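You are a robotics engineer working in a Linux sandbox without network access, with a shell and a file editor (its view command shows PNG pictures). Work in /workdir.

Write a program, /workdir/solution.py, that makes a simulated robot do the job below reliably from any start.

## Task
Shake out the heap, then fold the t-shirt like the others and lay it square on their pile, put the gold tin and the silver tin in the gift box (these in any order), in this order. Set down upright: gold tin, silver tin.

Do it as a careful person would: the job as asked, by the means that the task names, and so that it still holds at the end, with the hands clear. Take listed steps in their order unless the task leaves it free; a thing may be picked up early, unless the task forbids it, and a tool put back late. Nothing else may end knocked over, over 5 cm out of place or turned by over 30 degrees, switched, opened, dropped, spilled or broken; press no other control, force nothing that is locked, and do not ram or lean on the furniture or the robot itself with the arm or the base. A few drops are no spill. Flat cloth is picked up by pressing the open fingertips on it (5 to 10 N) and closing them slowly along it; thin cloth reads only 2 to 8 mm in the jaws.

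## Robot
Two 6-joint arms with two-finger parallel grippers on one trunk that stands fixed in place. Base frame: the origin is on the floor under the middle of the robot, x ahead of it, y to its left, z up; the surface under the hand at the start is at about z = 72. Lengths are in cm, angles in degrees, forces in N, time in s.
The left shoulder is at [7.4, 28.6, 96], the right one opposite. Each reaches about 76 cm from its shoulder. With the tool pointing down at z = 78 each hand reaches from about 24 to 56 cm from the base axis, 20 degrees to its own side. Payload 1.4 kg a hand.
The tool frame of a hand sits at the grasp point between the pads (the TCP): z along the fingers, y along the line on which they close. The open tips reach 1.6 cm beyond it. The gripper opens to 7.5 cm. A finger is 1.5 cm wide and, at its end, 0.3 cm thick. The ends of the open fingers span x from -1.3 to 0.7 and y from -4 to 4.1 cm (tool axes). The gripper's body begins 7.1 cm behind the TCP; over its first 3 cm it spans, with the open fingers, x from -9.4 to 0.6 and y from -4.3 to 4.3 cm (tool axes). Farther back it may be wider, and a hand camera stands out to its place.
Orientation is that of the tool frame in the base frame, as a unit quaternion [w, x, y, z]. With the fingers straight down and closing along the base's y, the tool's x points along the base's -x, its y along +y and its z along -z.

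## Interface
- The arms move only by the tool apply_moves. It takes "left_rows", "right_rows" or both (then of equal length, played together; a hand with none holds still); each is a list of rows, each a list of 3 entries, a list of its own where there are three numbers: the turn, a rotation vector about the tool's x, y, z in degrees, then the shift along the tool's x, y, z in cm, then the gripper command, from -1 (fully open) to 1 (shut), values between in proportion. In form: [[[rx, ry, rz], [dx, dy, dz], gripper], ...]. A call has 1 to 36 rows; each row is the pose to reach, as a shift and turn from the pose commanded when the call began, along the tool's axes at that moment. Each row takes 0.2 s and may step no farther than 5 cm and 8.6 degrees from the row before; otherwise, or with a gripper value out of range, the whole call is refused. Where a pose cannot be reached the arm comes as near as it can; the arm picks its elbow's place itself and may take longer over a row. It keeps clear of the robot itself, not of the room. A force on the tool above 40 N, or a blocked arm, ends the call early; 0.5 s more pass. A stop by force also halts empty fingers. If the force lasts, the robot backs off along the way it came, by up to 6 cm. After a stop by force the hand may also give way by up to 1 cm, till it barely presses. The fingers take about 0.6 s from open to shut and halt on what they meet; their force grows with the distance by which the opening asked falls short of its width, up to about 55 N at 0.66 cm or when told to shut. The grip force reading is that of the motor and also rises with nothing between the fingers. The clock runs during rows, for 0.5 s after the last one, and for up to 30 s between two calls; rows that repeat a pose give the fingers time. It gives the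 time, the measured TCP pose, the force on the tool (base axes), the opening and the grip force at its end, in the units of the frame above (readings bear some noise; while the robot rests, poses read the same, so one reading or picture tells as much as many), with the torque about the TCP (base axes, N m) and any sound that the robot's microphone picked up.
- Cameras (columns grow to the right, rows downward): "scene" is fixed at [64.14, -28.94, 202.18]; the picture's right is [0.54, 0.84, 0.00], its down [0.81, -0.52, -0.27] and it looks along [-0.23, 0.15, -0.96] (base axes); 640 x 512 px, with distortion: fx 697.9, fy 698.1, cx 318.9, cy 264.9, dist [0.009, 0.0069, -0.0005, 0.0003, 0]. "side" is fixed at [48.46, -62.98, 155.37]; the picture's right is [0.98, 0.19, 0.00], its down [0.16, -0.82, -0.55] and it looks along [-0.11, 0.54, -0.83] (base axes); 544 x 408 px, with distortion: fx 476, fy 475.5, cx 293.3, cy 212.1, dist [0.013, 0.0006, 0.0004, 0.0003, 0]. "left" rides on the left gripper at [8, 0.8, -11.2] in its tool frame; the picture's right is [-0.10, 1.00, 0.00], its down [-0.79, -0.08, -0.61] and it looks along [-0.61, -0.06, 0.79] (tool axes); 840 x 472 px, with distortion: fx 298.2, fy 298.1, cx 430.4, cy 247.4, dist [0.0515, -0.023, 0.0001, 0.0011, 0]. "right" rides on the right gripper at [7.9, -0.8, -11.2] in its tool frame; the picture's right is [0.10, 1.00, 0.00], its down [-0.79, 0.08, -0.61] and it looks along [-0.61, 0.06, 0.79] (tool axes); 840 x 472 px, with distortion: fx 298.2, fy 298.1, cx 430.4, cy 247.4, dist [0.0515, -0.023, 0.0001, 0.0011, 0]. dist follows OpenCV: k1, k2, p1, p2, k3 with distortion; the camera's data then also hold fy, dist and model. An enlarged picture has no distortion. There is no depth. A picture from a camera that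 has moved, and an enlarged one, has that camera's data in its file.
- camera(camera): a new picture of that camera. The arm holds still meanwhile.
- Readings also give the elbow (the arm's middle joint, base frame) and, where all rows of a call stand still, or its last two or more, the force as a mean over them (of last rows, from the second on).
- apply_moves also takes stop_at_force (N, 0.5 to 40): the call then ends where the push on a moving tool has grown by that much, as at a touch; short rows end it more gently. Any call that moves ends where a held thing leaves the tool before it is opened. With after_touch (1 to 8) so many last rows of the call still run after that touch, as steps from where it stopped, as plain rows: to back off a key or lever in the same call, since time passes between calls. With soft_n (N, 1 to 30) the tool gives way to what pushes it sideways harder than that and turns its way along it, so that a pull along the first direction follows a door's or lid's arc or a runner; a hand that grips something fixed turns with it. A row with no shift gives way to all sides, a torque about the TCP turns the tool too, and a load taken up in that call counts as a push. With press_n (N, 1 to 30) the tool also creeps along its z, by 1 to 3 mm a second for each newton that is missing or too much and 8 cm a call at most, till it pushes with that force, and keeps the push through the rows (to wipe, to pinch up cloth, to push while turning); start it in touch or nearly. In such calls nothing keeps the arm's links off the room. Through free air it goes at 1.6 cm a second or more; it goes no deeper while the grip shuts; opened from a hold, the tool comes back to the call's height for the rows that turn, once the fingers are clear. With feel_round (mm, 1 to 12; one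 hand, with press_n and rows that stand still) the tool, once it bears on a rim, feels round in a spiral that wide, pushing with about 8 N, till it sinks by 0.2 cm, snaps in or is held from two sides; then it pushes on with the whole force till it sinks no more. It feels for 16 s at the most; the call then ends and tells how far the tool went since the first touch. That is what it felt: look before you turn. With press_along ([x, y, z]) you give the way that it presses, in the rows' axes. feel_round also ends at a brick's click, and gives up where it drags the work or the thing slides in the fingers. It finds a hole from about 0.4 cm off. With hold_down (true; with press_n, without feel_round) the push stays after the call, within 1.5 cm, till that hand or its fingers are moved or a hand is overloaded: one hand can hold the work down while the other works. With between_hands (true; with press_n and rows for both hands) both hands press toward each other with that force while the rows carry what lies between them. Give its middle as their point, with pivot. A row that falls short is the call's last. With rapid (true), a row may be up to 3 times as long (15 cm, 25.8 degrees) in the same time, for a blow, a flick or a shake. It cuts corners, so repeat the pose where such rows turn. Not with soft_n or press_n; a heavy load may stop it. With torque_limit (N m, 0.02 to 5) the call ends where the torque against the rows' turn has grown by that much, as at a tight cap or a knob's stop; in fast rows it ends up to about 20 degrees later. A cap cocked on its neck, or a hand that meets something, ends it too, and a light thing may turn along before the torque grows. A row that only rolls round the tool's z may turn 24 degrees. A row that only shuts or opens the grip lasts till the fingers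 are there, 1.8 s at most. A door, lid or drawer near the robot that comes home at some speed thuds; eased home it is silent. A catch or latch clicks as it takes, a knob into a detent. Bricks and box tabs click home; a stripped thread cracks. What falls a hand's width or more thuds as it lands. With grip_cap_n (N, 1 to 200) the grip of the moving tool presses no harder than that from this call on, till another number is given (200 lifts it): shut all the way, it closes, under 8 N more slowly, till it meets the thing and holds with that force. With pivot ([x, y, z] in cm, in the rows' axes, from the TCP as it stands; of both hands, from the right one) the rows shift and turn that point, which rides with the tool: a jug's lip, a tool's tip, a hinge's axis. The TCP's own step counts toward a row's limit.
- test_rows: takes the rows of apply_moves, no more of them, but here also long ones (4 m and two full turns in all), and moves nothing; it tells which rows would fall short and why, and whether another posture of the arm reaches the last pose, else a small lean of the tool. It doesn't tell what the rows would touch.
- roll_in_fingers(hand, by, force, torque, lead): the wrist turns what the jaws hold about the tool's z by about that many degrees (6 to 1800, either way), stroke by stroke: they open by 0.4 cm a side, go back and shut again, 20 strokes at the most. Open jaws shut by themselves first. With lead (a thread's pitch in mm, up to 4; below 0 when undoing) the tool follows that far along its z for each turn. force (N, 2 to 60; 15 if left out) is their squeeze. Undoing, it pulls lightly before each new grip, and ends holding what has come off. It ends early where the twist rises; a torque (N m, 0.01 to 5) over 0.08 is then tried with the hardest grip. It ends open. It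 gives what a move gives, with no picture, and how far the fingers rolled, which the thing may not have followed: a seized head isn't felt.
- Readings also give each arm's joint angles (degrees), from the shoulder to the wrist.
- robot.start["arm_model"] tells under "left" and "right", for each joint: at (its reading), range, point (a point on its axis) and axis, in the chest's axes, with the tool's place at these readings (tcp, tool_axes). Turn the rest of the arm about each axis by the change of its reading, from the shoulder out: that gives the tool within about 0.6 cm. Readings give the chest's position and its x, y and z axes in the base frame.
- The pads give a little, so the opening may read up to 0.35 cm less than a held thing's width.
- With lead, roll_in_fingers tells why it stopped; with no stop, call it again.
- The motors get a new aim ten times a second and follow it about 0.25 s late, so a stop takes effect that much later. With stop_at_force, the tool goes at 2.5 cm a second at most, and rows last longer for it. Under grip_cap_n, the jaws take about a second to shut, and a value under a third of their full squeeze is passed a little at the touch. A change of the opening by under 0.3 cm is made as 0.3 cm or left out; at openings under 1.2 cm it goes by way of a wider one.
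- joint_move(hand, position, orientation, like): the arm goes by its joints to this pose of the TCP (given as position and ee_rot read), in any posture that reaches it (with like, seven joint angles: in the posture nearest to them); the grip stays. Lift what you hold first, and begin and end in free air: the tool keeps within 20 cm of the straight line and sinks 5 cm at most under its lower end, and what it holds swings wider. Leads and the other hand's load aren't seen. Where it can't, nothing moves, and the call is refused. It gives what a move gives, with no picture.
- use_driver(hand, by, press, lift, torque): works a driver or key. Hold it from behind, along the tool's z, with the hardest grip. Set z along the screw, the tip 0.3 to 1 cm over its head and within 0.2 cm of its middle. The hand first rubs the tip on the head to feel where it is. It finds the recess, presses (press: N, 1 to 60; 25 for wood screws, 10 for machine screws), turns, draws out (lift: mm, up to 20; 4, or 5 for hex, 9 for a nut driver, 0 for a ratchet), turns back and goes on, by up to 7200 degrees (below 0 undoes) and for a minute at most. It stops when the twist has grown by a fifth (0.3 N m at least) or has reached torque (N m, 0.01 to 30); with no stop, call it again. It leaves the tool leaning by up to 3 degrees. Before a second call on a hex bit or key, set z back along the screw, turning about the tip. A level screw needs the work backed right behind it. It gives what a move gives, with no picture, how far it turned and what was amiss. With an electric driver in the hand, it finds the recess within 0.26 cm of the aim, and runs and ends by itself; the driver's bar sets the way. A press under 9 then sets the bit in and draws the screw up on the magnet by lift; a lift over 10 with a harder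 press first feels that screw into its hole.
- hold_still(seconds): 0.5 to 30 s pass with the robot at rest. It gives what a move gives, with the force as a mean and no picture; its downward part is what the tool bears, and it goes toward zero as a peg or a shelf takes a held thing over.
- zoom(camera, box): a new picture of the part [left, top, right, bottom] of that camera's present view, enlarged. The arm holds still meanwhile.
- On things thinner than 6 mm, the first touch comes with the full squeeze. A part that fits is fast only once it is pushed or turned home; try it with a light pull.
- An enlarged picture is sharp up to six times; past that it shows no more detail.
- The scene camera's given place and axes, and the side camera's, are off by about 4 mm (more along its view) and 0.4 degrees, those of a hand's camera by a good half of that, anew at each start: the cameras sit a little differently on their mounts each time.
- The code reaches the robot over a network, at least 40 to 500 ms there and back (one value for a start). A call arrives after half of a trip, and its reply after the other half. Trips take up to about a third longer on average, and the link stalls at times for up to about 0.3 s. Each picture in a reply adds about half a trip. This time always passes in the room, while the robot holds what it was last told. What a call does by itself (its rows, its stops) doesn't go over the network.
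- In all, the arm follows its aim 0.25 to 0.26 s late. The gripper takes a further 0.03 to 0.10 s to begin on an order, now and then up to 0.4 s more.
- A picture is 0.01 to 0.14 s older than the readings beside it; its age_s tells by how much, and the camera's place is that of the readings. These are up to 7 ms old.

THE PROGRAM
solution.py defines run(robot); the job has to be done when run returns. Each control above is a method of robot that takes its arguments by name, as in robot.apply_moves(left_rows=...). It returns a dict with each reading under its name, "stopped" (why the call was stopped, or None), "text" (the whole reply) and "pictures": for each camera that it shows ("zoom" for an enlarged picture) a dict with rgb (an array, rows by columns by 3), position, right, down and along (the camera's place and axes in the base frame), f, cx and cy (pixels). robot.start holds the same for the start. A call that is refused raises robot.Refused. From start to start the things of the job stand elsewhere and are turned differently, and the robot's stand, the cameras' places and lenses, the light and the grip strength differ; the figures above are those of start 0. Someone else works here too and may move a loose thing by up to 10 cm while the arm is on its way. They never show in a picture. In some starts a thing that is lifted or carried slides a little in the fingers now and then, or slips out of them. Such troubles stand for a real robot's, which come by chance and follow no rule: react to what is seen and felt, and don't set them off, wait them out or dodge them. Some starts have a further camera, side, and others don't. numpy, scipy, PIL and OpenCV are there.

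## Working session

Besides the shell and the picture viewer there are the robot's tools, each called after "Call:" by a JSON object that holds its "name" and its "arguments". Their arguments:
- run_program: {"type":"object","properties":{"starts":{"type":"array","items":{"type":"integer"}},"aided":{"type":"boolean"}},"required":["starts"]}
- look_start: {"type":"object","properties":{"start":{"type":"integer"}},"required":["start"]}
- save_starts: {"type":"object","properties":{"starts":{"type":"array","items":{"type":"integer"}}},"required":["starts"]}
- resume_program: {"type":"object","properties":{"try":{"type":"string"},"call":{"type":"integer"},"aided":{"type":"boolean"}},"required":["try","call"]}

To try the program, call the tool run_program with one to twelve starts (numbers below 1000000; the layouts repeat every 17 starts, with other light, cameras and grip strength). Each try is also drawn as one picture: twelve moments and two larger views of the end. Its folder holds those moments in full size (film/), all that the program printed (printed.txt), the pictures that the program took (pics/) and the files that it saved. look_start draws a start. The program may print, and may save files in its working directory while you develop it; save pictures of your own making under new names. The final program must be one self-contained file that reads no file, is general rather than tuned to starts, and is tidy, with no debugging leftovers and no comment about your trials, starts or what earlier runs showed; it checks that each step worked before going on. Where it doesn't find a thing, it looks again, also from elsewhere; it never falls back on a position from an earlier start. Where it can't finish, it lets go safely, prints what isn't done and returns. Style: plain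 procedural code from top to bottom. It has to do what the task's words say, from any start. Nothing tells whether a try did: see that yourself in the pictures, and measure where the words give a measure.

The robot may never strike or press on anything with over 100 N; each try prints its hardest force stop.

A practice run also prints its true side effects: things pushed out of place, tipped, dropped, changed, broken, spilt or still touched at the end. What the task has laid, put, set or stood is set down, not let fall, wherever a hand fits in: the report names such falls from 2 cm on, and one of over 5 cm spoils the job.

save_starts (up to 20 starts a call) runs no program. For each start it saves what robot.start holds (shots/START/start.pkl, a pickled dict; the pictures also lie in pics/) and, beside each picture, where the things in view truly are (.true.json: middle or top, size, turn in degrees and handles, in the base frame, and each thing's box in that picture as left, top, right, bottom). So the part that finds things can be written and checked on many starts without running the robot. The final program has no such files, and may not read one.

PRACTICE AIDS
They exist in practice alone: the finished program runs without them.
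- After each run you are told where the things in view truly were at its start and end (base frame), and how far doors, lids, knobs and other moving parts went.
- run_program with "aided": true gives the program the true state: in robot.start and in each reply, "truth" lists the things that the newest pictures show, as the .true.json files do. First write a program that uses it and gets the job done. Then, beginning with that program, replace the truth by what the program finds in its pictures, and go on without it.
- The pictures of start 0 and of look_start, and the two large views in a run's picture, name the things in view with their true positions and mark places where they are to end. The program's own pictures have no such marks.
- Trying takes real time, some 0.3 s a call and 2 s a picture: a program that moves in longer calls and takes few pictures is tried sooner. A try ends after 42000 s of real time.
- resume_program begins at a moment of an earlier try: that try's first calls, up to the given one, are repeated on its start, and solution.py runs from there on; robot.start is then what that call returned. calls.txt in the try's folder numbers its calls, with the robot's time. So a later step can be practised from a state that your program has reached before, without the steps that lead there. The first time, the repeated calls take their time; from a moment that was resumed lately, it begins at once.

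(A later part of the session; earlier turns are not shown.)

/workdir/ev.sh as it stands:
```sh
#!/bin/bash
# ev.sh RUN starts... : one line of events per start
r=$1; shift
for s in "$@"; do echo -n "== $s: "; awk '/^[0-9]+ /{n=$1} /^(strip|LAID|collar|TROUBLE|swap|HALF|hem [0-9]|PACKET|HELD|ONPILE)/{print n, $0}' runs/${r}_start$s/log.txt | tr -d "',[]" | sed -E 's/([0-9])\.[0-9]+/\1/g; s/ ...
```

View /workdir/runs/067_start141/film.png

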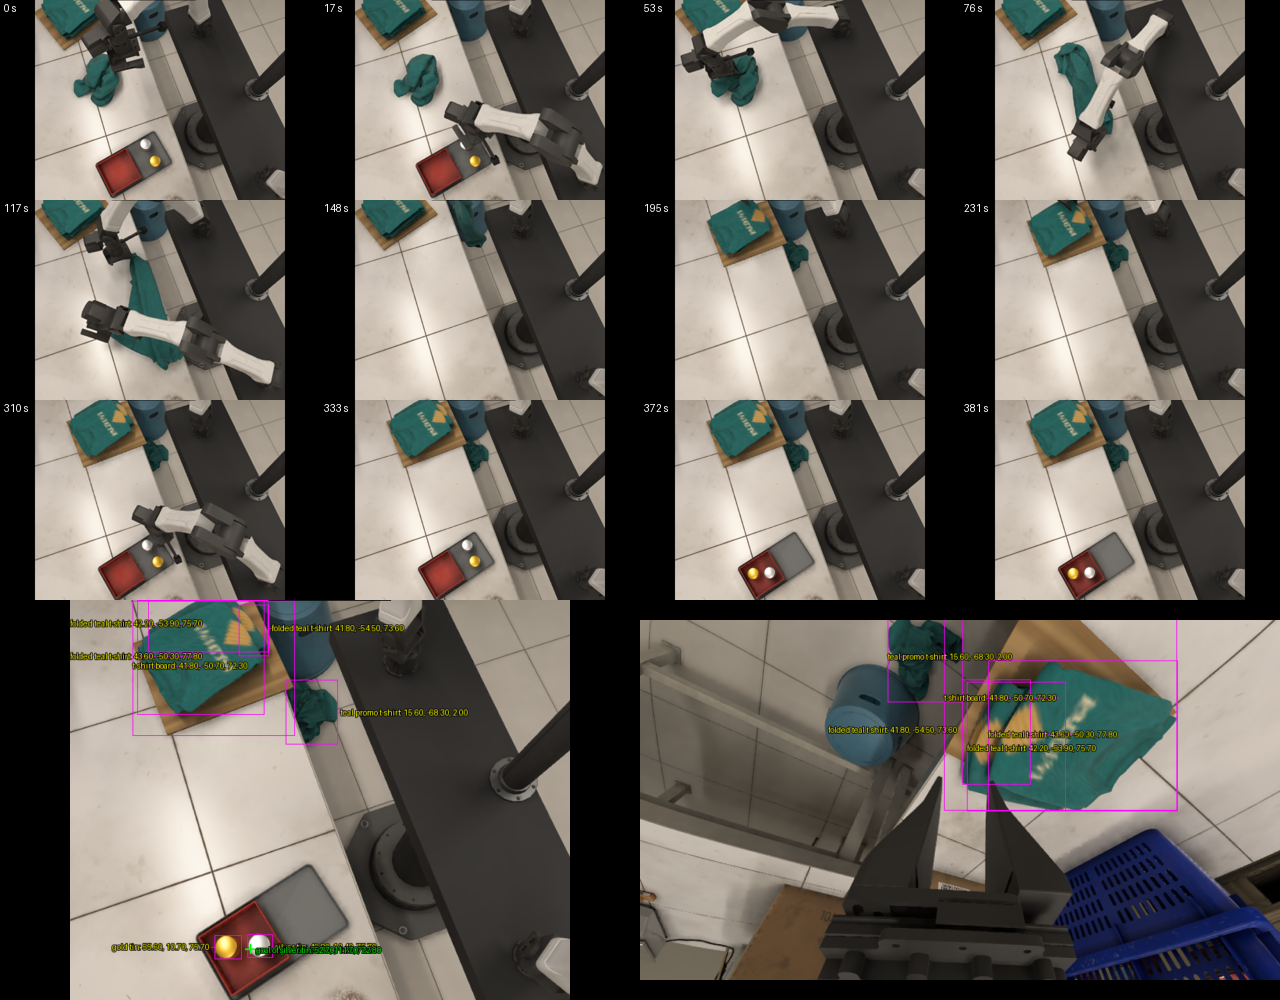

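```bash
cd /workdir; cat src/e_pile.py; cat src/x_debug.py
```

```text
# ---------------------------------------------------------------------- pile
# Only one hand reaches the pile. A fingertip pressed on the near margin of its
# board draws it between the arms like a trailer, and pushes it back afterwards.

HITCH, AXLE = 13.8, 42.0
STROKE = 13.0


def hitch_of(board, aside=0):
    return board[0] + turned((-HITCH, aside), board[1])


def trailed(board, aside, way):
    """The board's places while a point of its near margin goes straight along the way."""
    boards = [board]
    for _ in range(4):
        arm = hitch_of(boards[-1], aside) - boards[-1][0]
        angle = boards[-1][1] + math.degrees(turned(arm, 90) @ way / 4 / (HITCH * AXLE))
        boards.append((boards[-1][0] + arm + way / 4 - turned((-HITCH, aside), angle), angle))
    return boards


def board_miss(board, goal, leeway):
    return np.array([*(board[0] - goal[0]), board[1] - goal[1]]) / leeway


def board_stroke(board, goal, leeway):
    """The place along the margin and the way of the first of the fewest strokes that bring the board to the goal."""
    def faults(strokes):
        now, found = board, []
        for number, (aside, *way) in enumerate(strokes.reshape(-1, 3)):
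            boards = trailed(now, aside, np.array(way))
            now = boards[-1]
            excess = [math.hypot(*way) - STROKE, place['edge'] + 10 - now[0][0], now[0][1] - max(goal[0][1], board[0][1]) - 1]
            for hitch in (hitch_of(boards[0], aside), hitch_of(now, aside)):
                excess += [max(place['edge'] + 2, 26) - hitch[0], abs(distance(hitch, (6, -30)) - 41) - 16, abs(aside) - 7]
            found += [*np.maximum(excess, 0), 0.02 * aside, *np.multiply(way, 0.005 + 0.005 * number)]
        return np.array([*board_miss(now, goal, leeway), *found])

    fewest = 1 + int(distance(hitch_of(board), hitch_of(goal)) / (STROKE + 2))
    plans = [least_squares(faults, np.tile([0, *(hitch_of(goal) - hitch_of(board)) / count], count), max_nfev=25)
             for count in (fewest, fewest + 1)]
    best = min(plans, key=lambda found: found.cost + 0.04 * len(found.x)).x
    return np.clip(best[0], -7, 7), best[1:3]


def find_board(picture, board, least=0.012):
    view = top_view(picture, BOARD_TOP)
    shown = known(view) & ~morph(teal(view) | badge(view), cv2.MORPH_DILATE, 0.5)
    shown &= depth_in(MAP, *board, BOARD_SIZE) > -9
    score = shown * (2.0 * ochre(view) - 1) * np.exp(-distance(MAP, picture['position']) / 25)
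    expected = 0.0002 * np.clip(depth_in(MAP, *board, BOARD_SIZE), -9, 9)
    fit = fit_rectangle(score + expected, BOARD_SIZE, board[0], 7, board[1] + np.arange(-25, 26, 5), None)
    log('board', board[:2], fit[:2], 100 * fit[2])
    dump('board', view, lines=[turned(np.array([(1, 1), (1, -1), (-1, -1), (-1, 1)]) * BOARD_SIZE / 2, fit[1]) + fit[0]], box=(board[0][0] - 25, board[0][0] + 25, board[0][1] - 25, board[0][1] + 25))
    return fit[:2] if fit[2] > least else None


def hitch_depth(picture, hitch, angle, level):
    """How much farther along the board the hitch lies than thought, from a close look at the edge."""
    view, steps = top_view(picture, level), np.arange(-4, 3, 0.125)
    rays = hitch + turned(np.dstack(np.meshgrid(steps + HITCH - BOARD_SIZE[0] / 2, np.arange(-5, 5.1, 0.5))), angle)
    first = sample(ochre(view), rays).argmax(1)
    bare = sample(pale(view, 0.2), rays[np.arange(len(rays)), np.maximum(first - 6, 0)]) & (first > 0)
    return np.clip(np.median(steps[first[bare]]), -2.5, 2.5) if bare.sum() > 2 else None


def finger_at(hitch, angle, side, lean, z):
    """The shut fingertip at the hitch, flat side to the pile and leaning away from it, with the wrist clear of the trunk."""
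    aslant = np.clip(outward('right', hitch) - angle, -50, np.interp(distance(hitch, (6, -30)), (24, 34), (10, 50)))
    return tips_on(at('right', (*hitch, z + 1.7), angle + aslant, lean / unit(aslant)[0], side - aslant, 0), z)


def drag_board(robot, board, aside, way):
    """One brisk stroke, since the fingertip creeps on the board while it is under load."""
    boards = trailed(board, aside, way)
    stroke = [(hitch_of(moved, aside), moved[1]) for moved in boards]
    hitch, inward, along = stroke[0][0], unit(board[1]), unit(heading(way))
    side = min((-90, 90), key=lambda side: max(abs(a + side - outward('right', spot)) for spot, a in stroke))
    pushing = along @ inward
    lean = 20 + 3.5 * pushing

    def finger(depth, z):
        return finger_at(hitch + depth * inward, board[1], side, lean, z)

    move(robot, {'right': finger(-1.7, PILE_TOP + 4), 'rows': 3})
    move(robot, {'right': finger(-0.7, BOARD_TOP + 2)}, step=2)
    seen = hitch_depth(snap(robot, 'right'), hitch, board[1], BOARD_TOP) or 0
    level = BOARD_TOP + touch_down(robot, 'right', finger(seen, BOARD_TOP))
    closer = hitch_depth(snap(robot, 'right'), hitch, board[1], level + 0.3)
    depth = (seen if closer is None else closer) + 0.3 - 0.2 * pushing
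    log('stroke', aside, way, boards[-1], seen, closer, level)
    if level < BOARD_TOP + 2:
        stroke.append((stroke[-1][0] + (3.8 - 2 * pushing) * along, stroke[-1][1]))
        poses = [finger_at(spot + depth * inward, angle, side, lean, level) for spot, angle in stroke]
        force = 8 - 2.5 * along @ unit(poses[0][BEARING])
        play(robot, plan([{'right': finger(depth, level + up), 'rows': 2} for up in (1, 0)]
                         + [{'right': pressing('right', pose, force)} for pose in poses]
                         + [{'rows': 1}, {'right': shifted(poses[-2], (0, 0, 1)), 'rows': 2}], 3.4, 7))
        place['pile'] = boards[-2]
    move(robot, {'right': here('right', (*-unit(place['pile'][1]), 4))}, lifted(13, 'right'), step=3)


def slide_board(robot, goal, leeway):
    for looks in range(22):
        hitch = hitch_of(place['pile'])
        out = min(distance(hitch, (6, -30)) - 4, distance(place['pile'][0], (6, -30)) - 12, 47)
        spot = (6, -30) + max(out, 23) * unit(outward('right', hitch))
        move(robot, lifted(max(0, 88 - position('right')[2]), 'right'), {'right': at('right', (*spot, 88), opening=7.5)})
        seen = find_board(snap(robot, 'right'), place['pile'])
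        place['pile'] = seen or locate_pile(robot)
        if seen and distance(hitch_of(seen), hitch) < 6:
            place.setdefault('pile home', seen)
            *off, askew = board_miss(seen, goal, leeway)
            if max(math.hypot(*off), abs(askew)) < np.clip(looks / 9, 1, 1.3):
                park(robot, 'right')
                return
            drag_board(robot, seen, *board_stroke(seen, goal, leeway))
    raise Failed('the board with the pile did not get to its place')


def fetch_board(robot, packet):
    """Brings the pile where both hands reach it, beside the folded shirt and clear of the table's edge."""
    slide_board(robot, (np.array([max(place['edge'] + 12, 42), packet[1] - 31.3]), -75), (6, 2.2, 20))


def put_board_back(robot):
    if 'pile home' in place:
        slide_board(robot, place['pile home'], (2.8, 2.8, 18))


def take_packet(robot, skew):
    """Lifts the folded shirt by its near edge; gives how far its foot and that edge lie from the word on its chest."""
    view, shirt, chest, upward = see_packet(robot)
    angle = upward - skew
    foot = np.mean([(end_of(shirt, chest - aside * unit(angle + 90), angle + 180) - chest) @ unit(angle) for aside in (5.5, 7.5)])
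    edges = {hand: (end_of(shirt, chest + (foot + max(GRIP[hand], 3.5)) * unit(angle), angle - 90) - chest) @ unit(angle + 90)
             for hand in HANDS}
    near = np.mean(list(edges.values()))
    log('take packet', foot, edges)
    for hand, yaw in (('right', angle + 168), ('left', angle)):
        across = np.clip(near, edges[hand] - 0.7, edges[hand] + 0.7)
        spot = chest + turned((foot + GRIP[hand], across), angle)
        inward = unit(angle + 90 + wrap(yaw - angle, 180))
        room = distance(place['things'], spot - 13 * unit(yaw)).min(initial=9)  # for the camera on the hand
        tilt = np.interp(room, (4, 7), (21, 34)) if hand == 'left' else 19
        poses = [on_table(hand, spot + 0.8 * inward + turned(deeper, angle), yaw, tilt) for deeper in ((0, 0), (SIDE[hand], 1.5))]
        if not any(pinch(robot, sight(robot, view, {hand: pose}, TABLE + 1.5), 6.5, 7, inward) for pose in poses):
            raise Failed('the fingers did not catch the folded shirt')
        held_at[hand] = turned(misfit[hand], -angle) + (GRIP[hand] - PILE_SIZE[0] / 2 - 0.3 * SIDE[hand], across - near)
    lift_packet(robot, (chest + (foot + PILE_SIZE[0] / 2) * unit(angle), angle, TABLE))
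    return foot, near


def lift_packet(robot, target):
    carry(robot, *(side_line(target, *where) for where in ((-4, 10), (2, 24), (-1, PILE_TOP + 32 - target[2]))), step=3.5)


def see_pile(robot, centre, z):
    view = overview(robot, z, (distance(MAP, centre + (6, 0)) < 5))
    found = patches(morph(cloth_colour(view) | badge(view), cv2.MORPH_CLOSE, 0.5) & (distance(MAP, centre) < 24), 60)
    if not found:
        raise Failed('the pile is out of sight')
    dump('laid', view, found[:1])
    return view, min(found, key=lambda patch: distance(MAP[patch], centre).min())


def top_edges(view, centre, direction, side):
    """How far the top shirt's side lies beyond the pile's, at the foot and at the collar; 0 where an arm hides it.

    The shirt ends at another colour or in the shade of its fold.
    """
    steps = np.arange(7.25, 20, 0.25)
    beyond = []
    for start in centre + np.outer((-8, 5), unit(direction)):
        rays = sample(view, start + turned(np.dstack(np.meshgrid(steps, np.arange(-1.5, 1.6, 0.5))), direction + side))
        light = np.median(np.append(view[teal(view) & (distance(MAP, start) < 9), 1], 0))
        end = np.argmax((teal(rays).mean(0) < 0.5) | (rays[..., 1].mean(0) < 0.87 * light) | (steps == steps[-1]))
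        hidden = known(rays[:, end]).mean() < 0.5
        beyond.append(max(steps[end] - PILE_SIZE[1] / 2, 0 if hidden else -9))
    return np.array(beyond)


def fold_onto_pile(robot, centre, direction, wanted, foot, near, skew):
    """Folds the hanging shirt on the pile, looks before letting go, and lifts and lays it again till it fits."""
    middle = wanted + turned((foot + PILE_SIZE[0] / 2, near + 9), direction)
    turn, high = 0, 21.3 - 1.6 * np.clip(near + 10.5, -1, 1)
    for leeway in (1, 1, 1.1, 1.25, 1.5, math.inf):
        target = (middle, direction + turn, PILE_TOP)
        fold_sides(robot, target, 11.5, high)
        view, shirt = see_pile(robot, centre, PILE_TOP + 1.5)
        zoom(robot, 'held', centre, PILE_TOP, ('scene',))
        chest, upward, length = lettering(view, shirt, direction)
        off = (turned(chest - wanted, -direction) + (-0.3, (length - WORD) / 2 - 0.3)) * (length > 4.5)
        askew = (upward - skew - direction) * (length > 9)
        wide = top_edges(view, centre, direction, 90)
        log('HELD', off, askew, wide, 'by', turned(middle - wanted, -direction), turn, high, 'word', length)
        if max(abs(off).max() / 1.1, abs(askew) / 6, abs(wide).max() / 1.4) < leeway:
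            return target
        lift_packet(robot, target)
        middle = middle - turned(np.clip(off, -3, 3) * (0.4, 0.55), direction)
        turn -= 0.3 * np.clip(askew, -12, 12)
        high = np.clip(high - wide.mean() + off[1], 16, 23)


def lay_on_pile(robot, beyond, skew):
    view, before = see_pile(robot, place['pile'][0], PILE_TOP)
    chest, direction = chest_of(view, before & (depth_in(MAP, *place['pile'], PILE_SIZE) > -1), place['pile'][1])
    centre = chest + turned((3.5, -0.4), direction)
    log('pile', centre, direction, place['pile'])
    foot, near = take_packet(robot, skew)
    wanted = centre - turned((beyond, (near + 10.4) / 2), direction)
    place['on the pile'] = True
    leave_folded(robot, fold_onto_pile(robot, centre, direction, wanted, foot, near, skew))
    view, shirt = see_pile(robot, centre, PILE_TOP + 1.5)
    zoom(robot, 'laid', centre, PILE_TOP, ('scene',))
    log('TRUE', shirt_truth(), [(t['centre'][:2], t['yaw']) for k, t in TRUTH.items() if 'folded' in k])
    chest, upward = chest_of(view, shirt, direction)
    sides = np.array([top_edges(view, centre, direction, side) for side in (-90, 90)])
    beside = ~before & (depth_in(MAP, centre, direction, PILE_SIZE) < 0)
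    out = cv2.distanceTransform(np.uint8(beside), cv2.DIST_L2, 3)[morph(shirt & teal(view), cv2.MORPH_OPEN, 0.75)].max() / PIXELS
    log('ONPILE', turned(chest - wanted, -direction), upward - skew - direction, 'out', out, sides.ravel(), 'crease', creases(view, chest, upward))
    if (out > 1.8 or sides.mean(1).min() < -2.2 or sides.max(1).sum() < -2.2 or distance(chest, wanted) > 2.2
            or abs(upward - skew - direction) > 9 or creases(view, chest, upward) > 4):
        raise Failed('the shirt does not lie neat on the pile')


def take_off_pile(robot):
    """Lifts a shirt that came out badly off the pile and lays it on the table."""
    spot = place['pile'][0]
    view, _ = see_pile(robot, spot, PILE_TOP + 1.5)
    pose = shifted(on_table('right', spot), (0, 0, PILE_TOP - TABLE))
    pose = sight(robot, view, {'right': shifted(pose, (0, 0, 1.2))}, PILE_TOP + 1.5)['right']
    if not any(pinch(robot, {'right': shifted(pose, (0, 0, -deeper))}, 4, 5) for deeper in (0, 0.9)):
        raise Failed('the shirt does not lie neat on the pile')
    set_down(robot)


import os, time
START = int(os.getcwd().split('start')[-1].split('_')[0]) if 'start' in os.getcwd() else 0
_LOG = open('log.txt', 'w')
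NCALL = [0]
LIMIT = [13000]
TRUTH = {}
def log(*a):
    def f(v):
        if isinstance(v, (np.ndarray, float, np.floating)): return np.round(np.asarray(v, float), 2 if np.ndim(v) == 0 else 1).tolist()
        if isinstance(v, (tuple, list)): return [f(x) for x in v]
        if isinstance(v, dict): return {k: f(x) for k, x in v.items()}
        return v
    print(*[f(v) for v in a], file=_LOG, flush=True)
def note_truth(r):
    for t in r.get('truth', []) if isinstance(r.get('truth'), list) else []:
        if 'centre' in t: TRUTH[t['name'] + (' %d' % round((t['centre'][2] - 73.6) / 2.1) if t['name'].startswith('folded') else '')] = t
def shirt_truth():
    return TRUTH.get('teal promo t-shirt', {})
def which(p):
    if 'own_corners' not in shirt_truth(): return None
    c = np.array(shirt_truth()['own_corners']); d = np.linalg.norm(c[:, :len(p)] - p, axis=1)
    return 'HHSS'[d.argmin()] + '%d:%.0f' % (d.argmin(), d.min())
class Spy:
    def __init__(s, robot):
        s.robot = robot; s.start = robot.start; s.Refused = robot.Refused; s.t0 = time.time(); note_truth(robot.start)
    def __getattr__(s, name):
        def call(**k):
            import sys
            f = sys._getframe(1); names = []
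            while f and f.f_code.co_name not in ('run', '_run'):
                if f.f_code.co_name not in ('play', 'move', 'go', 'snap', 'overview', '<listcomp>', '<dictcomp>'): names.append(f.f_code.co_name)
                f = f.f_back
            if time.time() - s.t0 > LIMIT[0]: raise TimeoutError('time')
            r = getattr(s.robot, name)(**k); NCALL[0] += 1; note_truth(r)
            tag = '%d %s' % (NCALL[0], '<'.join(names[:2]))
            if name == 'apply_moves':
                parts = []
                for h in HANDS:
                    if h + '_rows' in k:
                        w, x, y, z = r[h + '_ee_rot']
                        e = np.degrees((Rotation.from_quat([x, y, z, w]).inv() * Rotation.from_matrix(rotation(aimed[h]))).magnitude())
                        parts.append('%s %s e%s %.0f° F%s w%.2f' % (h[0], ','.join('%.1f' % v for v in aimed[h][:3]) + ',' + ','.join('%.0f' % v for v in aimed[h][3:6]), ','.join('%.1f' % v for v in np.array(r[h + '_position']) - aimed[h][:3]), e, ','.join('%.0f' % v for v in r[h + '_ft_force']), r[h + '_grip_width']))
                log(tag, 't=%.0f/%.0f' % (r['time'], time.time() - s.t0), ' | '.join(parts))
                extra = [l for l in r['text'].split('\n') if not l.startswith(('time', 'left_', 'right_', 'chest', 'truth')) and 'joints allow' not in l and 'stops so far' not in l]
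                if extra or r['stopped']: log('    TEXT', (r['stopped'] or '')[:110], ' | '.join(extra)[:300])
            else:
                t = shirt_truth()
                log(tag, k.get('camera', name), *([np.array(t['own_corners']).round().astype(int).tolist(), 'neck', t.get('neck'), 'open', t.get('lies_open')] if t and k.get('camera') == 'scene' and 'own_corners' in t else []))
            return r
        return call
def dump(name, view, masks=(), points=(), box=(10, 95, -75, 45), lines=()):
    im = np.clip(np.nan_to_num(view) * 215, 0, 255).astype(np.uint8)[:, :, ::-1].copy()
    px = lambda p: (int((p[1] + 110) * PIXELS), int((p[0] + 40) * PIXELS))
    a, b = px((box[0], box[2])), px((box[1], box[3]))
    if box == (10, 95, -75, 45):
        import pickle
        with open('d_%03d_%s.pkl' % (NCALL[0], name), 'wb') as f:
            pickle.dump({'view': np.float16(view[a[1]:b[1], a[0]:b[0]]), 'truth': shirt_truth(), 'place': {k: v for k, v in place.items() if k != 'free'}, 'aimed': aimed, 'reading': {k: v for k, v in reading.items() if k not in ('pictures', 'truth', 'text')}}, f)
    for m, c in zip(masks, ((0, 255, 255), (255, 0, 255), (0, 128, 255))):
        cv2.drawContours(im, cv2.findContours(m.astype(np.uint8), cv2.RETR_LIST, cv2.CHAIN_APPROX_NONE)[0], -1, c, 1)
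    for p in points: cv2.circle(im, px(p), 4, (0, 0, 255), -1)
    for P in lines: cv2.polylines(im, [np.array([px(p) for p in P])], True, (0, 0, 255), 1)
    t = shirt_truth()
    if 'own_corners' in t:
        for i, p in enumerate(t['own_corners']): cv2.circle(im, px(p), 3, (255, 128, 0) if i < 2 else (255, 255, 255), -1)
        if t.get('neck'): cv2.circle(im, px(t['neck']), 3, (0, 255, 0), -1)
    cv2.imwrite('v_%03d_%s.png' % (NCALL[0], name), im[max(a[1], 0):b[1], max(a[0], 0):b[0]][::-1, ::-1])


def resume(robot, run, call):
    import pickle, glob
    robot = Spy(robot); reading.update(robot.start)
    f = max(x for x in glob.glob('/workdir/runs/%s_start%d/d_*.pkl' % (run, START)) if int(x.split('d_')[-1][:3]) <= call)
    d = pickle.load(open(f, 'rb')); place.update(d['place']); aimed.update(d['aimed'])
    reading.update(robot.hold_still(seconds=0.5))
    place['free'] = (MAP_X > max(place['edge'] + 1, 23)) & (MAP_Y < place['middle'] + 28) & (depth_in(MAP, *place['tray'][:2], TRAY_SIZE) < -1)
    for hand in HANDS:
        take_measured_pose(hand); aimed[hand][OPENING] = 0 if gap(hand) < 1.5 else gap(hand)
    return robot


def zoom(robot, name, centre, z, cams=('scene', 'side'), reach=20):
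    for cam in [c for c in cams if c in place['cameras']]:
        p = CAMS.get(cam) or CAMS.setdefault(cam, snap(robot, cam))
        u, v = project(p, np.array([*centre, z])); h = p['f'] * reach / (np.array([*centre, z]) - p['position']).dot(p['along'])
        H, W = p['rgb'].shape[:2]
        if not (10 < u < W - 10 and 10 < v < H - 10): continue
        r = robot.zoom(camera=cam, box=[max(0, int(u - h)), max(0, int(v - h)), min(W, int(u + h)), min(H, int(v + h))])['pictures']['zoom']
        cv2.imwrite('z_%03d_%s_%s.png' % (NCALL[0], name, cam), r['rgb'][:, :, ::-1])
CAMS = {}



_run = run
def run(robot):
    try: _run(Spy(robot))
    except TimeoutError: print('TIME')
```

```bash
cd /workdir; cat > tmp/laid.py <<'EOF'
import sys, glob, cv2, numpy as np
run = sys.argv[1]; ims = []
for s in sys.argv[2:]:
    f = sorted(glob.glob('runs/%s_start%s/z_*_laid_scene.png' % (run, s)))
    if not f: continue
    im = cv2.resize(cv2.imread(f[-1]), (420, 420)); cv2.putText(im, s, (5, 25), 0, 0.8, (0, 0, 255), 2); ims.append(im)
while len(ims) % 4: ims.append(np.zeros_like(ims[0]))
cv2.imwrite('tmp/m.png', np.vstack([np.hstack(ims[i:i + 4]) for i in range(0, len(ims), 4)]))
EOF
python3 tmp/laid.py 067 136 138 145 147 148 149 151 140 143; W=1500 ./ev.sh 067 136 138 145 147 | sed -E 's/[0-9]+ (st|L|collar|swap|hem) [^|]*\|//g'; for s in 136 138 140 143 145 147 148 149 151; do echo == $s; grep -E "^(ONPILE|TROUBLE|PACKET|HELD)" runs/067_start$s/log.txt | cut -c1-150; done
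```

```text
== 136: 183 HALF 40 -18 177 35 23 23 23|195 HALF 57 -10 17 34 22 23 22|214 PACKET 46 -5 -110 print -111 along -9 14 near -10 far 9 fill 92 cr|279 HELD 1 -0 6 -1 -0 by 2 -1 0 21 word 10|285 HELD 0 0 -2 2 -0 by 2 -1 -2 21 word 11|291 HELD 0 0 -2 -2 0 by 2 -1 -1 21 word 11|297 HELD 0 -0 -4 -1 -0 by 1 -1 -0 22 word 11|304 ONPILE -0 -0 0 out 1 0 -0 1 -0 crease 0
== 138: 146 HALF 42 -9 176 33 22 23 24|159 HALF 57 -6 15 34 22 23 22|178 PACKET 43 1 -107 print -105 along -9 14 near -10 far 10 fill 88 cr|226 HELD -0 0 -0 1 0 by 2 -1 0 21 word 12|232 HELD -0 -0 1 1 -0 by 2 -1 0 20 word 12|239 ONPILE -0 -0 0 out 0 -0 -0 0 -0 crease 0
== 145: 157 !! hem was not found|251 HALF 37 -10 176 32 22 23 23|264 HALF 57 -6 16 35 22 24 22|284 PACKET 43 -0 -111 print -112 along -11 13 near -9 far 9 fill 86 cr|341 HELD -0 0 9 -0 -0 by 1 -0 0 19 word 12|347 HELD -0 -0 -1 0 -0 by 1 -0 -2 20 word 9|354 ONPILE -0 -0 -0 out 1 -0 -0 -0 -2 crease 0
== 147: 131 HALF 46 -19 180 32 22 23 22|143 HALF 59 -11 17 33 22 23 22|162 PACKET 51 -4 -105 print -107 along -10 14 near -12 far 7 fill 88 c|230 HELD 0 0 0 1 1 by 1 -2 0 22 word 10|236 HELD -0 0 4 1 1 by 1 -2 -0 22 word 10|242 HELD 0 -0 4 0 0 by 1 -3 -1 20 word 10|249 ONPILE 0 -0 3 out 0 0 0 -1 0 crease 0
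== 136
PACKET [46.0, -5.1] -110.02 print -111.07 along -9.8 14.4 near -10.59 far 9.7 fill 92.87 crease 0.0
HELD [1.6, -0.2] 6.73 [-1.0, -0.2] by [2.7, -1.6] 0 21.5 word 10.4
HELD [0.0, 0.3] -2.05 [2.2, -0.2] by [2.1, -1.5] -2.02 21.94 word 11.15
HELD [0.3, 0.0] -2.03 [-2.8, 0.0] by [2.1, -1.7] -1.4 21.23 word 11.1
HELD [0.4, -0.1] -4.16 [-1.5, -0.2] by [1.9, -1.7] -0.79 22.64 word 11.13
ONPILE [-0.0, -0.5] 0.56 out 1.67 [0.5, -0.2, 1.8, -0.2] crease 0.0
== 138
PACKET [43.1, 1.4] -107.92 print -105.45 along -9.94 14.91 near -10.72 far 10.02 fill 88.46 crease 0.0
HELD [-0.8, 0.2] -0.22 [1.5, 0.5] by [2.3, -1.3] 0 21.0 word 12.55
HELD [-0.4, -0.3] 1.87 [1.0, -0.2] by [2.6, -1.4] 0.07 20.21 word 12.46
ONPILE [-0.4, -0.3] 0.58 out 0.72 [-0.5, -0.2, 0.8, -0.5] crease 0.0
== 140
TROUBLE the fold across the shirt is crooked
TROUBLE the fingers did not catch the fold
== 143
PACKET [46.5, -1.5] -120.03 print -118.96 along -7.88 19.37 near -11.68 far 8.57 fill 82.76 crease 0.0
TROUBLE the folded shirt is not square
TROUBLE the hem was not found
PACKET [51.0, 0.6] -107.17 print -109.99 along -7.52 19.01 near -14.9 far 6.52 fill 82.76 crease 1.0
TROUBLE the folded shirt is not square
== 145
TROUBLE the hem was not found
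PACKET [43.4, -0.4] -111.46 print -112.46 along -11.0 13.36 near -9.91 far 9.54 fill 86.17 crease 0.0
HELD [-0.4, 0.2] 9.62 [-0.2, -0.2] by [1.2, -0.6] 0 19.8 word 12.13
HELD [-0.9, -0.0] -1.47 [0.5, -0.2] by [1.4, -0.7] -2.89 20.29 word 9.74
ONPILE [-0.8, -0.7] -0.18 out 1.27 [-0.8, -0.5, -0.2, -2.5] crease 0.0
== 147
PACKET [51.2, -4.1] -105.84 print -107.09 along -10.83 14.26 near -12.1 far 7.18 fill 88.13 crease 0.0
HELD [0.1, 0.5] 0.23 [1.5, 1.0] by [1.3, -2.6] 0 22.9 word 10.73
HELD [-0.2, 0.1] 4.96 [1.8, 1.2] by [1.3, -2.9] -0.07 22.17 word 10.53
HELD [0.3, -0.6] 4.83 [0.2, 0.2] by [1.4, -3.0] -1.56 20.78 word 10.05
ONPILE [0.3, -0.6] 3.87 out 0.24 [0.2, 0.0, -1.0, 0.0] crease 0.0
== 148
TROUBLE the hem was not found
TROUBLE the hem was not found
PACKET [44.5, 1.4] -106.96 print -104.49 along -10.62 15.01 near -11.55 far 9.8 fill 83.63 crease 1.44
HELD [-0.4, 1.7] -0.34 [0.8, 0.8] by [2.0, -2.2] 0 22.5 word 13.03
HELD [-0.5, 0.5] 4.57 [0.0, -0.5] by [2.2, -3.2] 0.1 23.0 word 12.7
ONPILE [-0.1, 0.4] 4.49 out 0.68 [0.0, -1.5, -0.2, -0.8] crease 1.38
== 149
PACKET [47.2, -3.9] -105.92 print -106.89 along -8.58 16.38 near -11.98 far 8.35 fill 91.37 crease 0.12
HELD [-0.4, -1.8] 4.29 [-1.5, -0.5] by [4.1, -2.4] 0 22.7 word 11.98
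HELD [-0.6, -1.0] 5.81 [-0.5, -0.5] by [4.3, -1.4] -1.29 21.88 word 12.3
ONPILE [-0.7, -1.1] 6.14 out 1.3 [0.8, 0.0, -0.8, -0.8] crease 0.0
== 151
PACKET [46.6, -2.0] -111.8 print -113.56 along -10.58 13.46 near -11.42 far 8.12 fill 89.78 crease 0.0
HELD [0.1, 0.8] 8.17 [1.8, 1.2] by [1.6, -1.9] 0 21.9 word 11.07
HELD [0.0, 0.1] 3.3 [1.0, 0.0] by [1.5, -2.3] -2.45 21.21 word 10.93
ONPILE [-0.2, 0.1] 3.25 out 0.72 [-0.2, -0.8, 0.8, -0.2] crease 0.0
```

View /workdir/tmp/m.png

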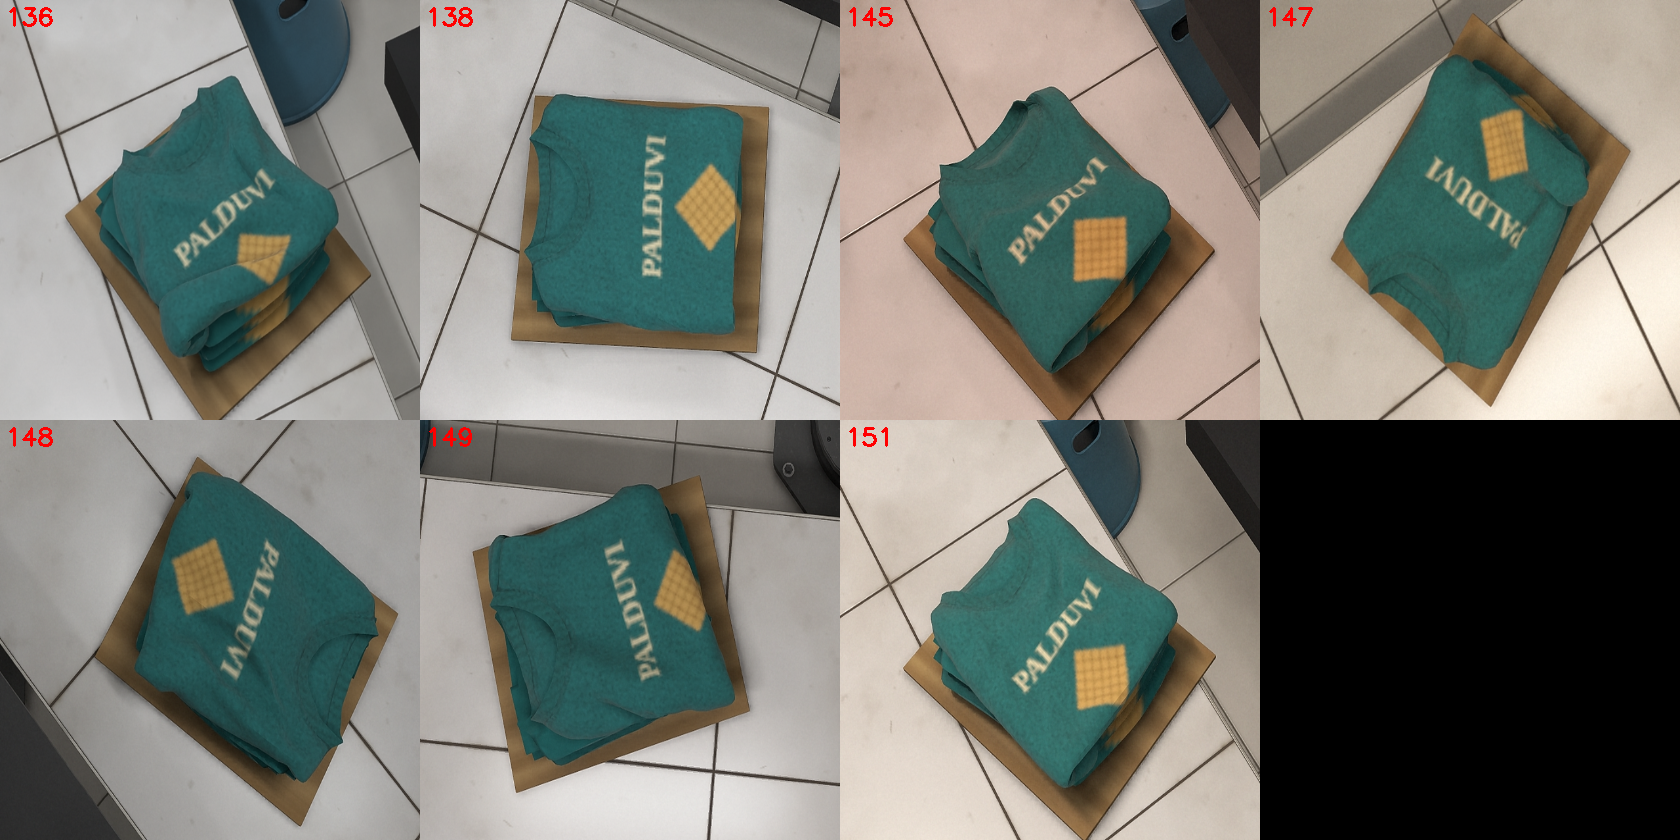

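```bash
cd /workdir; for s in 136 138 145 147 148 149 151; do echo == $s; grep -E "^(TRUE|pile )" runs/067_start$s/log.txt | cut -c1-700; done
```

```text
== 136
pile [41.1, -39.4] -73.4 [[42.0, -38.5], -69.67]
TRUE {'name': 'teal promo t-shirt', 'centre': [40.4, -37.3, 80.2], 'corners': [[50.1, -47.0, 79.2], [49.4, -25.9, 80.6], [28.1, -30.8, 80.7], [32.6, -50.6, 80.4]], 'top_z': 83.0, 'own_corners': [[42.9, -44.1, 79.0], [40.8, -48.2, 78.9], [41.8, -37.4, 80.0], [37.6, -35.8, 78.9]], 'lies_open': 0.26, 'neck': [42.2, -49.2, 79.3]} [[[40.7, -39.5], -163.0], [[41.8, -39.8], -162.0], [[41.6, -39.4], -165.0]]
== 138
pile [41.6, -31.5] -71.6 [[41.8, -31.0], -70.37]
TRUE {'name': 'teal promo t-shirt', 'centre': [41.7, -29.5, 79.9], 'corners': [[54.1, -36.1, 79.5], [48.4, -15.2, 79.8], [29.3, -21.9, 80.0], [35.6, -43.8, 79.8]], 'top_z': 81.7, 'own_corners': [[50.7, -38.0, 79.0], [45.4, -38.1, 79.1], [46.2, -32.2, 80.3], [38.4, -29.6, 78.9]], 'lies_open': 0.28, 'neck': [44.6, -41.8, 79.2]} [[[41.8, -31.1], -161.0], [[42.7, -31.6], -160.0], [[42.2, -31.3], -163.0]]
== 145
pile [41.0, -34.9] -74.05 [[41.8, -34.0], -73.94]
TRUE {'name': 'teal promo t-shirt', 'centre': [40.7, -32.1, 80.1], 'corners': [[49.5, -44.7, 80.7], [48.0, -18.6, 79.4], [28.8, -25.7, 80.4], [34.0, -46.6, 79.6]], 'top_z': 82.3, 'own_corners': [[39.1, -39.4, 79.0], [42.0, -41.4, 79.0], [44.7, -33.8, 80.1], [35.9, -32.1, 79.3]], 'lies_open': 0.26, 'neck': [44.1, -45.3, 79.0]} [[[41.1, -34.6], -163.0], [[42.1, -35.1], -162.0], [[41.6, -34.8], -165.0]]
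== 147
pile [49.5, -35.4] -66.31 [[48.8, -35.2], -62.14]
TRUE {'name': 'teal promo t-shirt', 'centre': [48.1, -34.6, 80.2], 'corners': [[62.5, -40.7, 79.2], [54.1, -22.0, 81.4], [35.4, -29.5, 80.5], [43.3, -49.4, 80.1]], 'top_z': 83.7, 'own_corners': [[55.1, -41.5, 79.0], [48.9, -44.3, 79.0], [50.9, -35.2, 79.7], [46.3, -38.4, 78.9]], 'lies_open': 0.28, 'neck': [53.6, -45.9, 79.0]} [[[48.7, -35.8], -156.0], [[49.3, -36.0], -155.0], [[48.5, -35.8], -157.0]]
== 148
pile [41.0, -31.5] -74.19 [[41.2, -32.8], -77.89]
TRUE {'name': 'teal promo t-shirt', 'centre': [41.3, -28.9, 80.2], 'corners': [[53.1, -38.5, 80.3], [46.7, -15.7, 79.8], [27.8, -24.0, 81.2], [34.9, -44.4, 80.3]], 'top_z': 83.3, 'own_corners': [[43.5, -35.9, 79.0], [43.1, -36.1, 78.9], [44.2, -30.6, 81.6], [41.5, -32.7, 79.1]], 'lies_open': 0.29, 'neck': [45.8, -42.2, 79.0]} [[[41.6, -32.0], -165.0], [[42.7, -32.5], -164.0], [[42.1, -32.1], -167.0]]
== 149
pile [42.4, -40.3] -69.13 [[42.0, -39.5], -72.27]
TRUE {'name': 'teal promo t-shirt', 'centre': [40.8, -37.1, 80.3], 'corners': [[51.1, -45.8, 80.1], [47.5, -22.7, 78.6], [28.4, -33.8, 80.6], [35.5, -53.0, 79.2]], 'top_z': 83.2, 'own_corners': [[44.1, -44.8, 79.0], [35.1, -51.1, 78.2], [41.1, -40.0, 79.6], [37.0, -36.2, 78.9]], 'lies_open': 0.26, 'neck': [45.6, -47.9, 80.5]} [[[42.2, -39.5], -159.0], [[42.8, -39.8], -158.0], [[42.3, -39.5], -161.0]]
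== 151
pile [42.9, -33.1] -72.05 [[41.8, -33.8], -70.36]
TRUE {'name': 'teal promo t-shirt', 'centre': [41.5, -32.9, 80.0], 'corners': [[52.8, -42.7, 80.5], [48.4, -18.8, 79.7], [28.9, -26.1, 80.1], [35.9, -47.2, 80.8]], 'top_z': 82.3, 'own_corners': [[44.9, -41.3, 79.0], [42.3, -43.3, 79.9], [42.6, -31.9, 79.5], [37.9, -35.3, 78.9]], 'lies_open': 0.28, 'neck': [44.7, -45.0, 79.1]} [[[41.6, -34.3], -161.0], [[42.4, -34.7], -160.0], [[41.9, -34.4], -163.0]]
```

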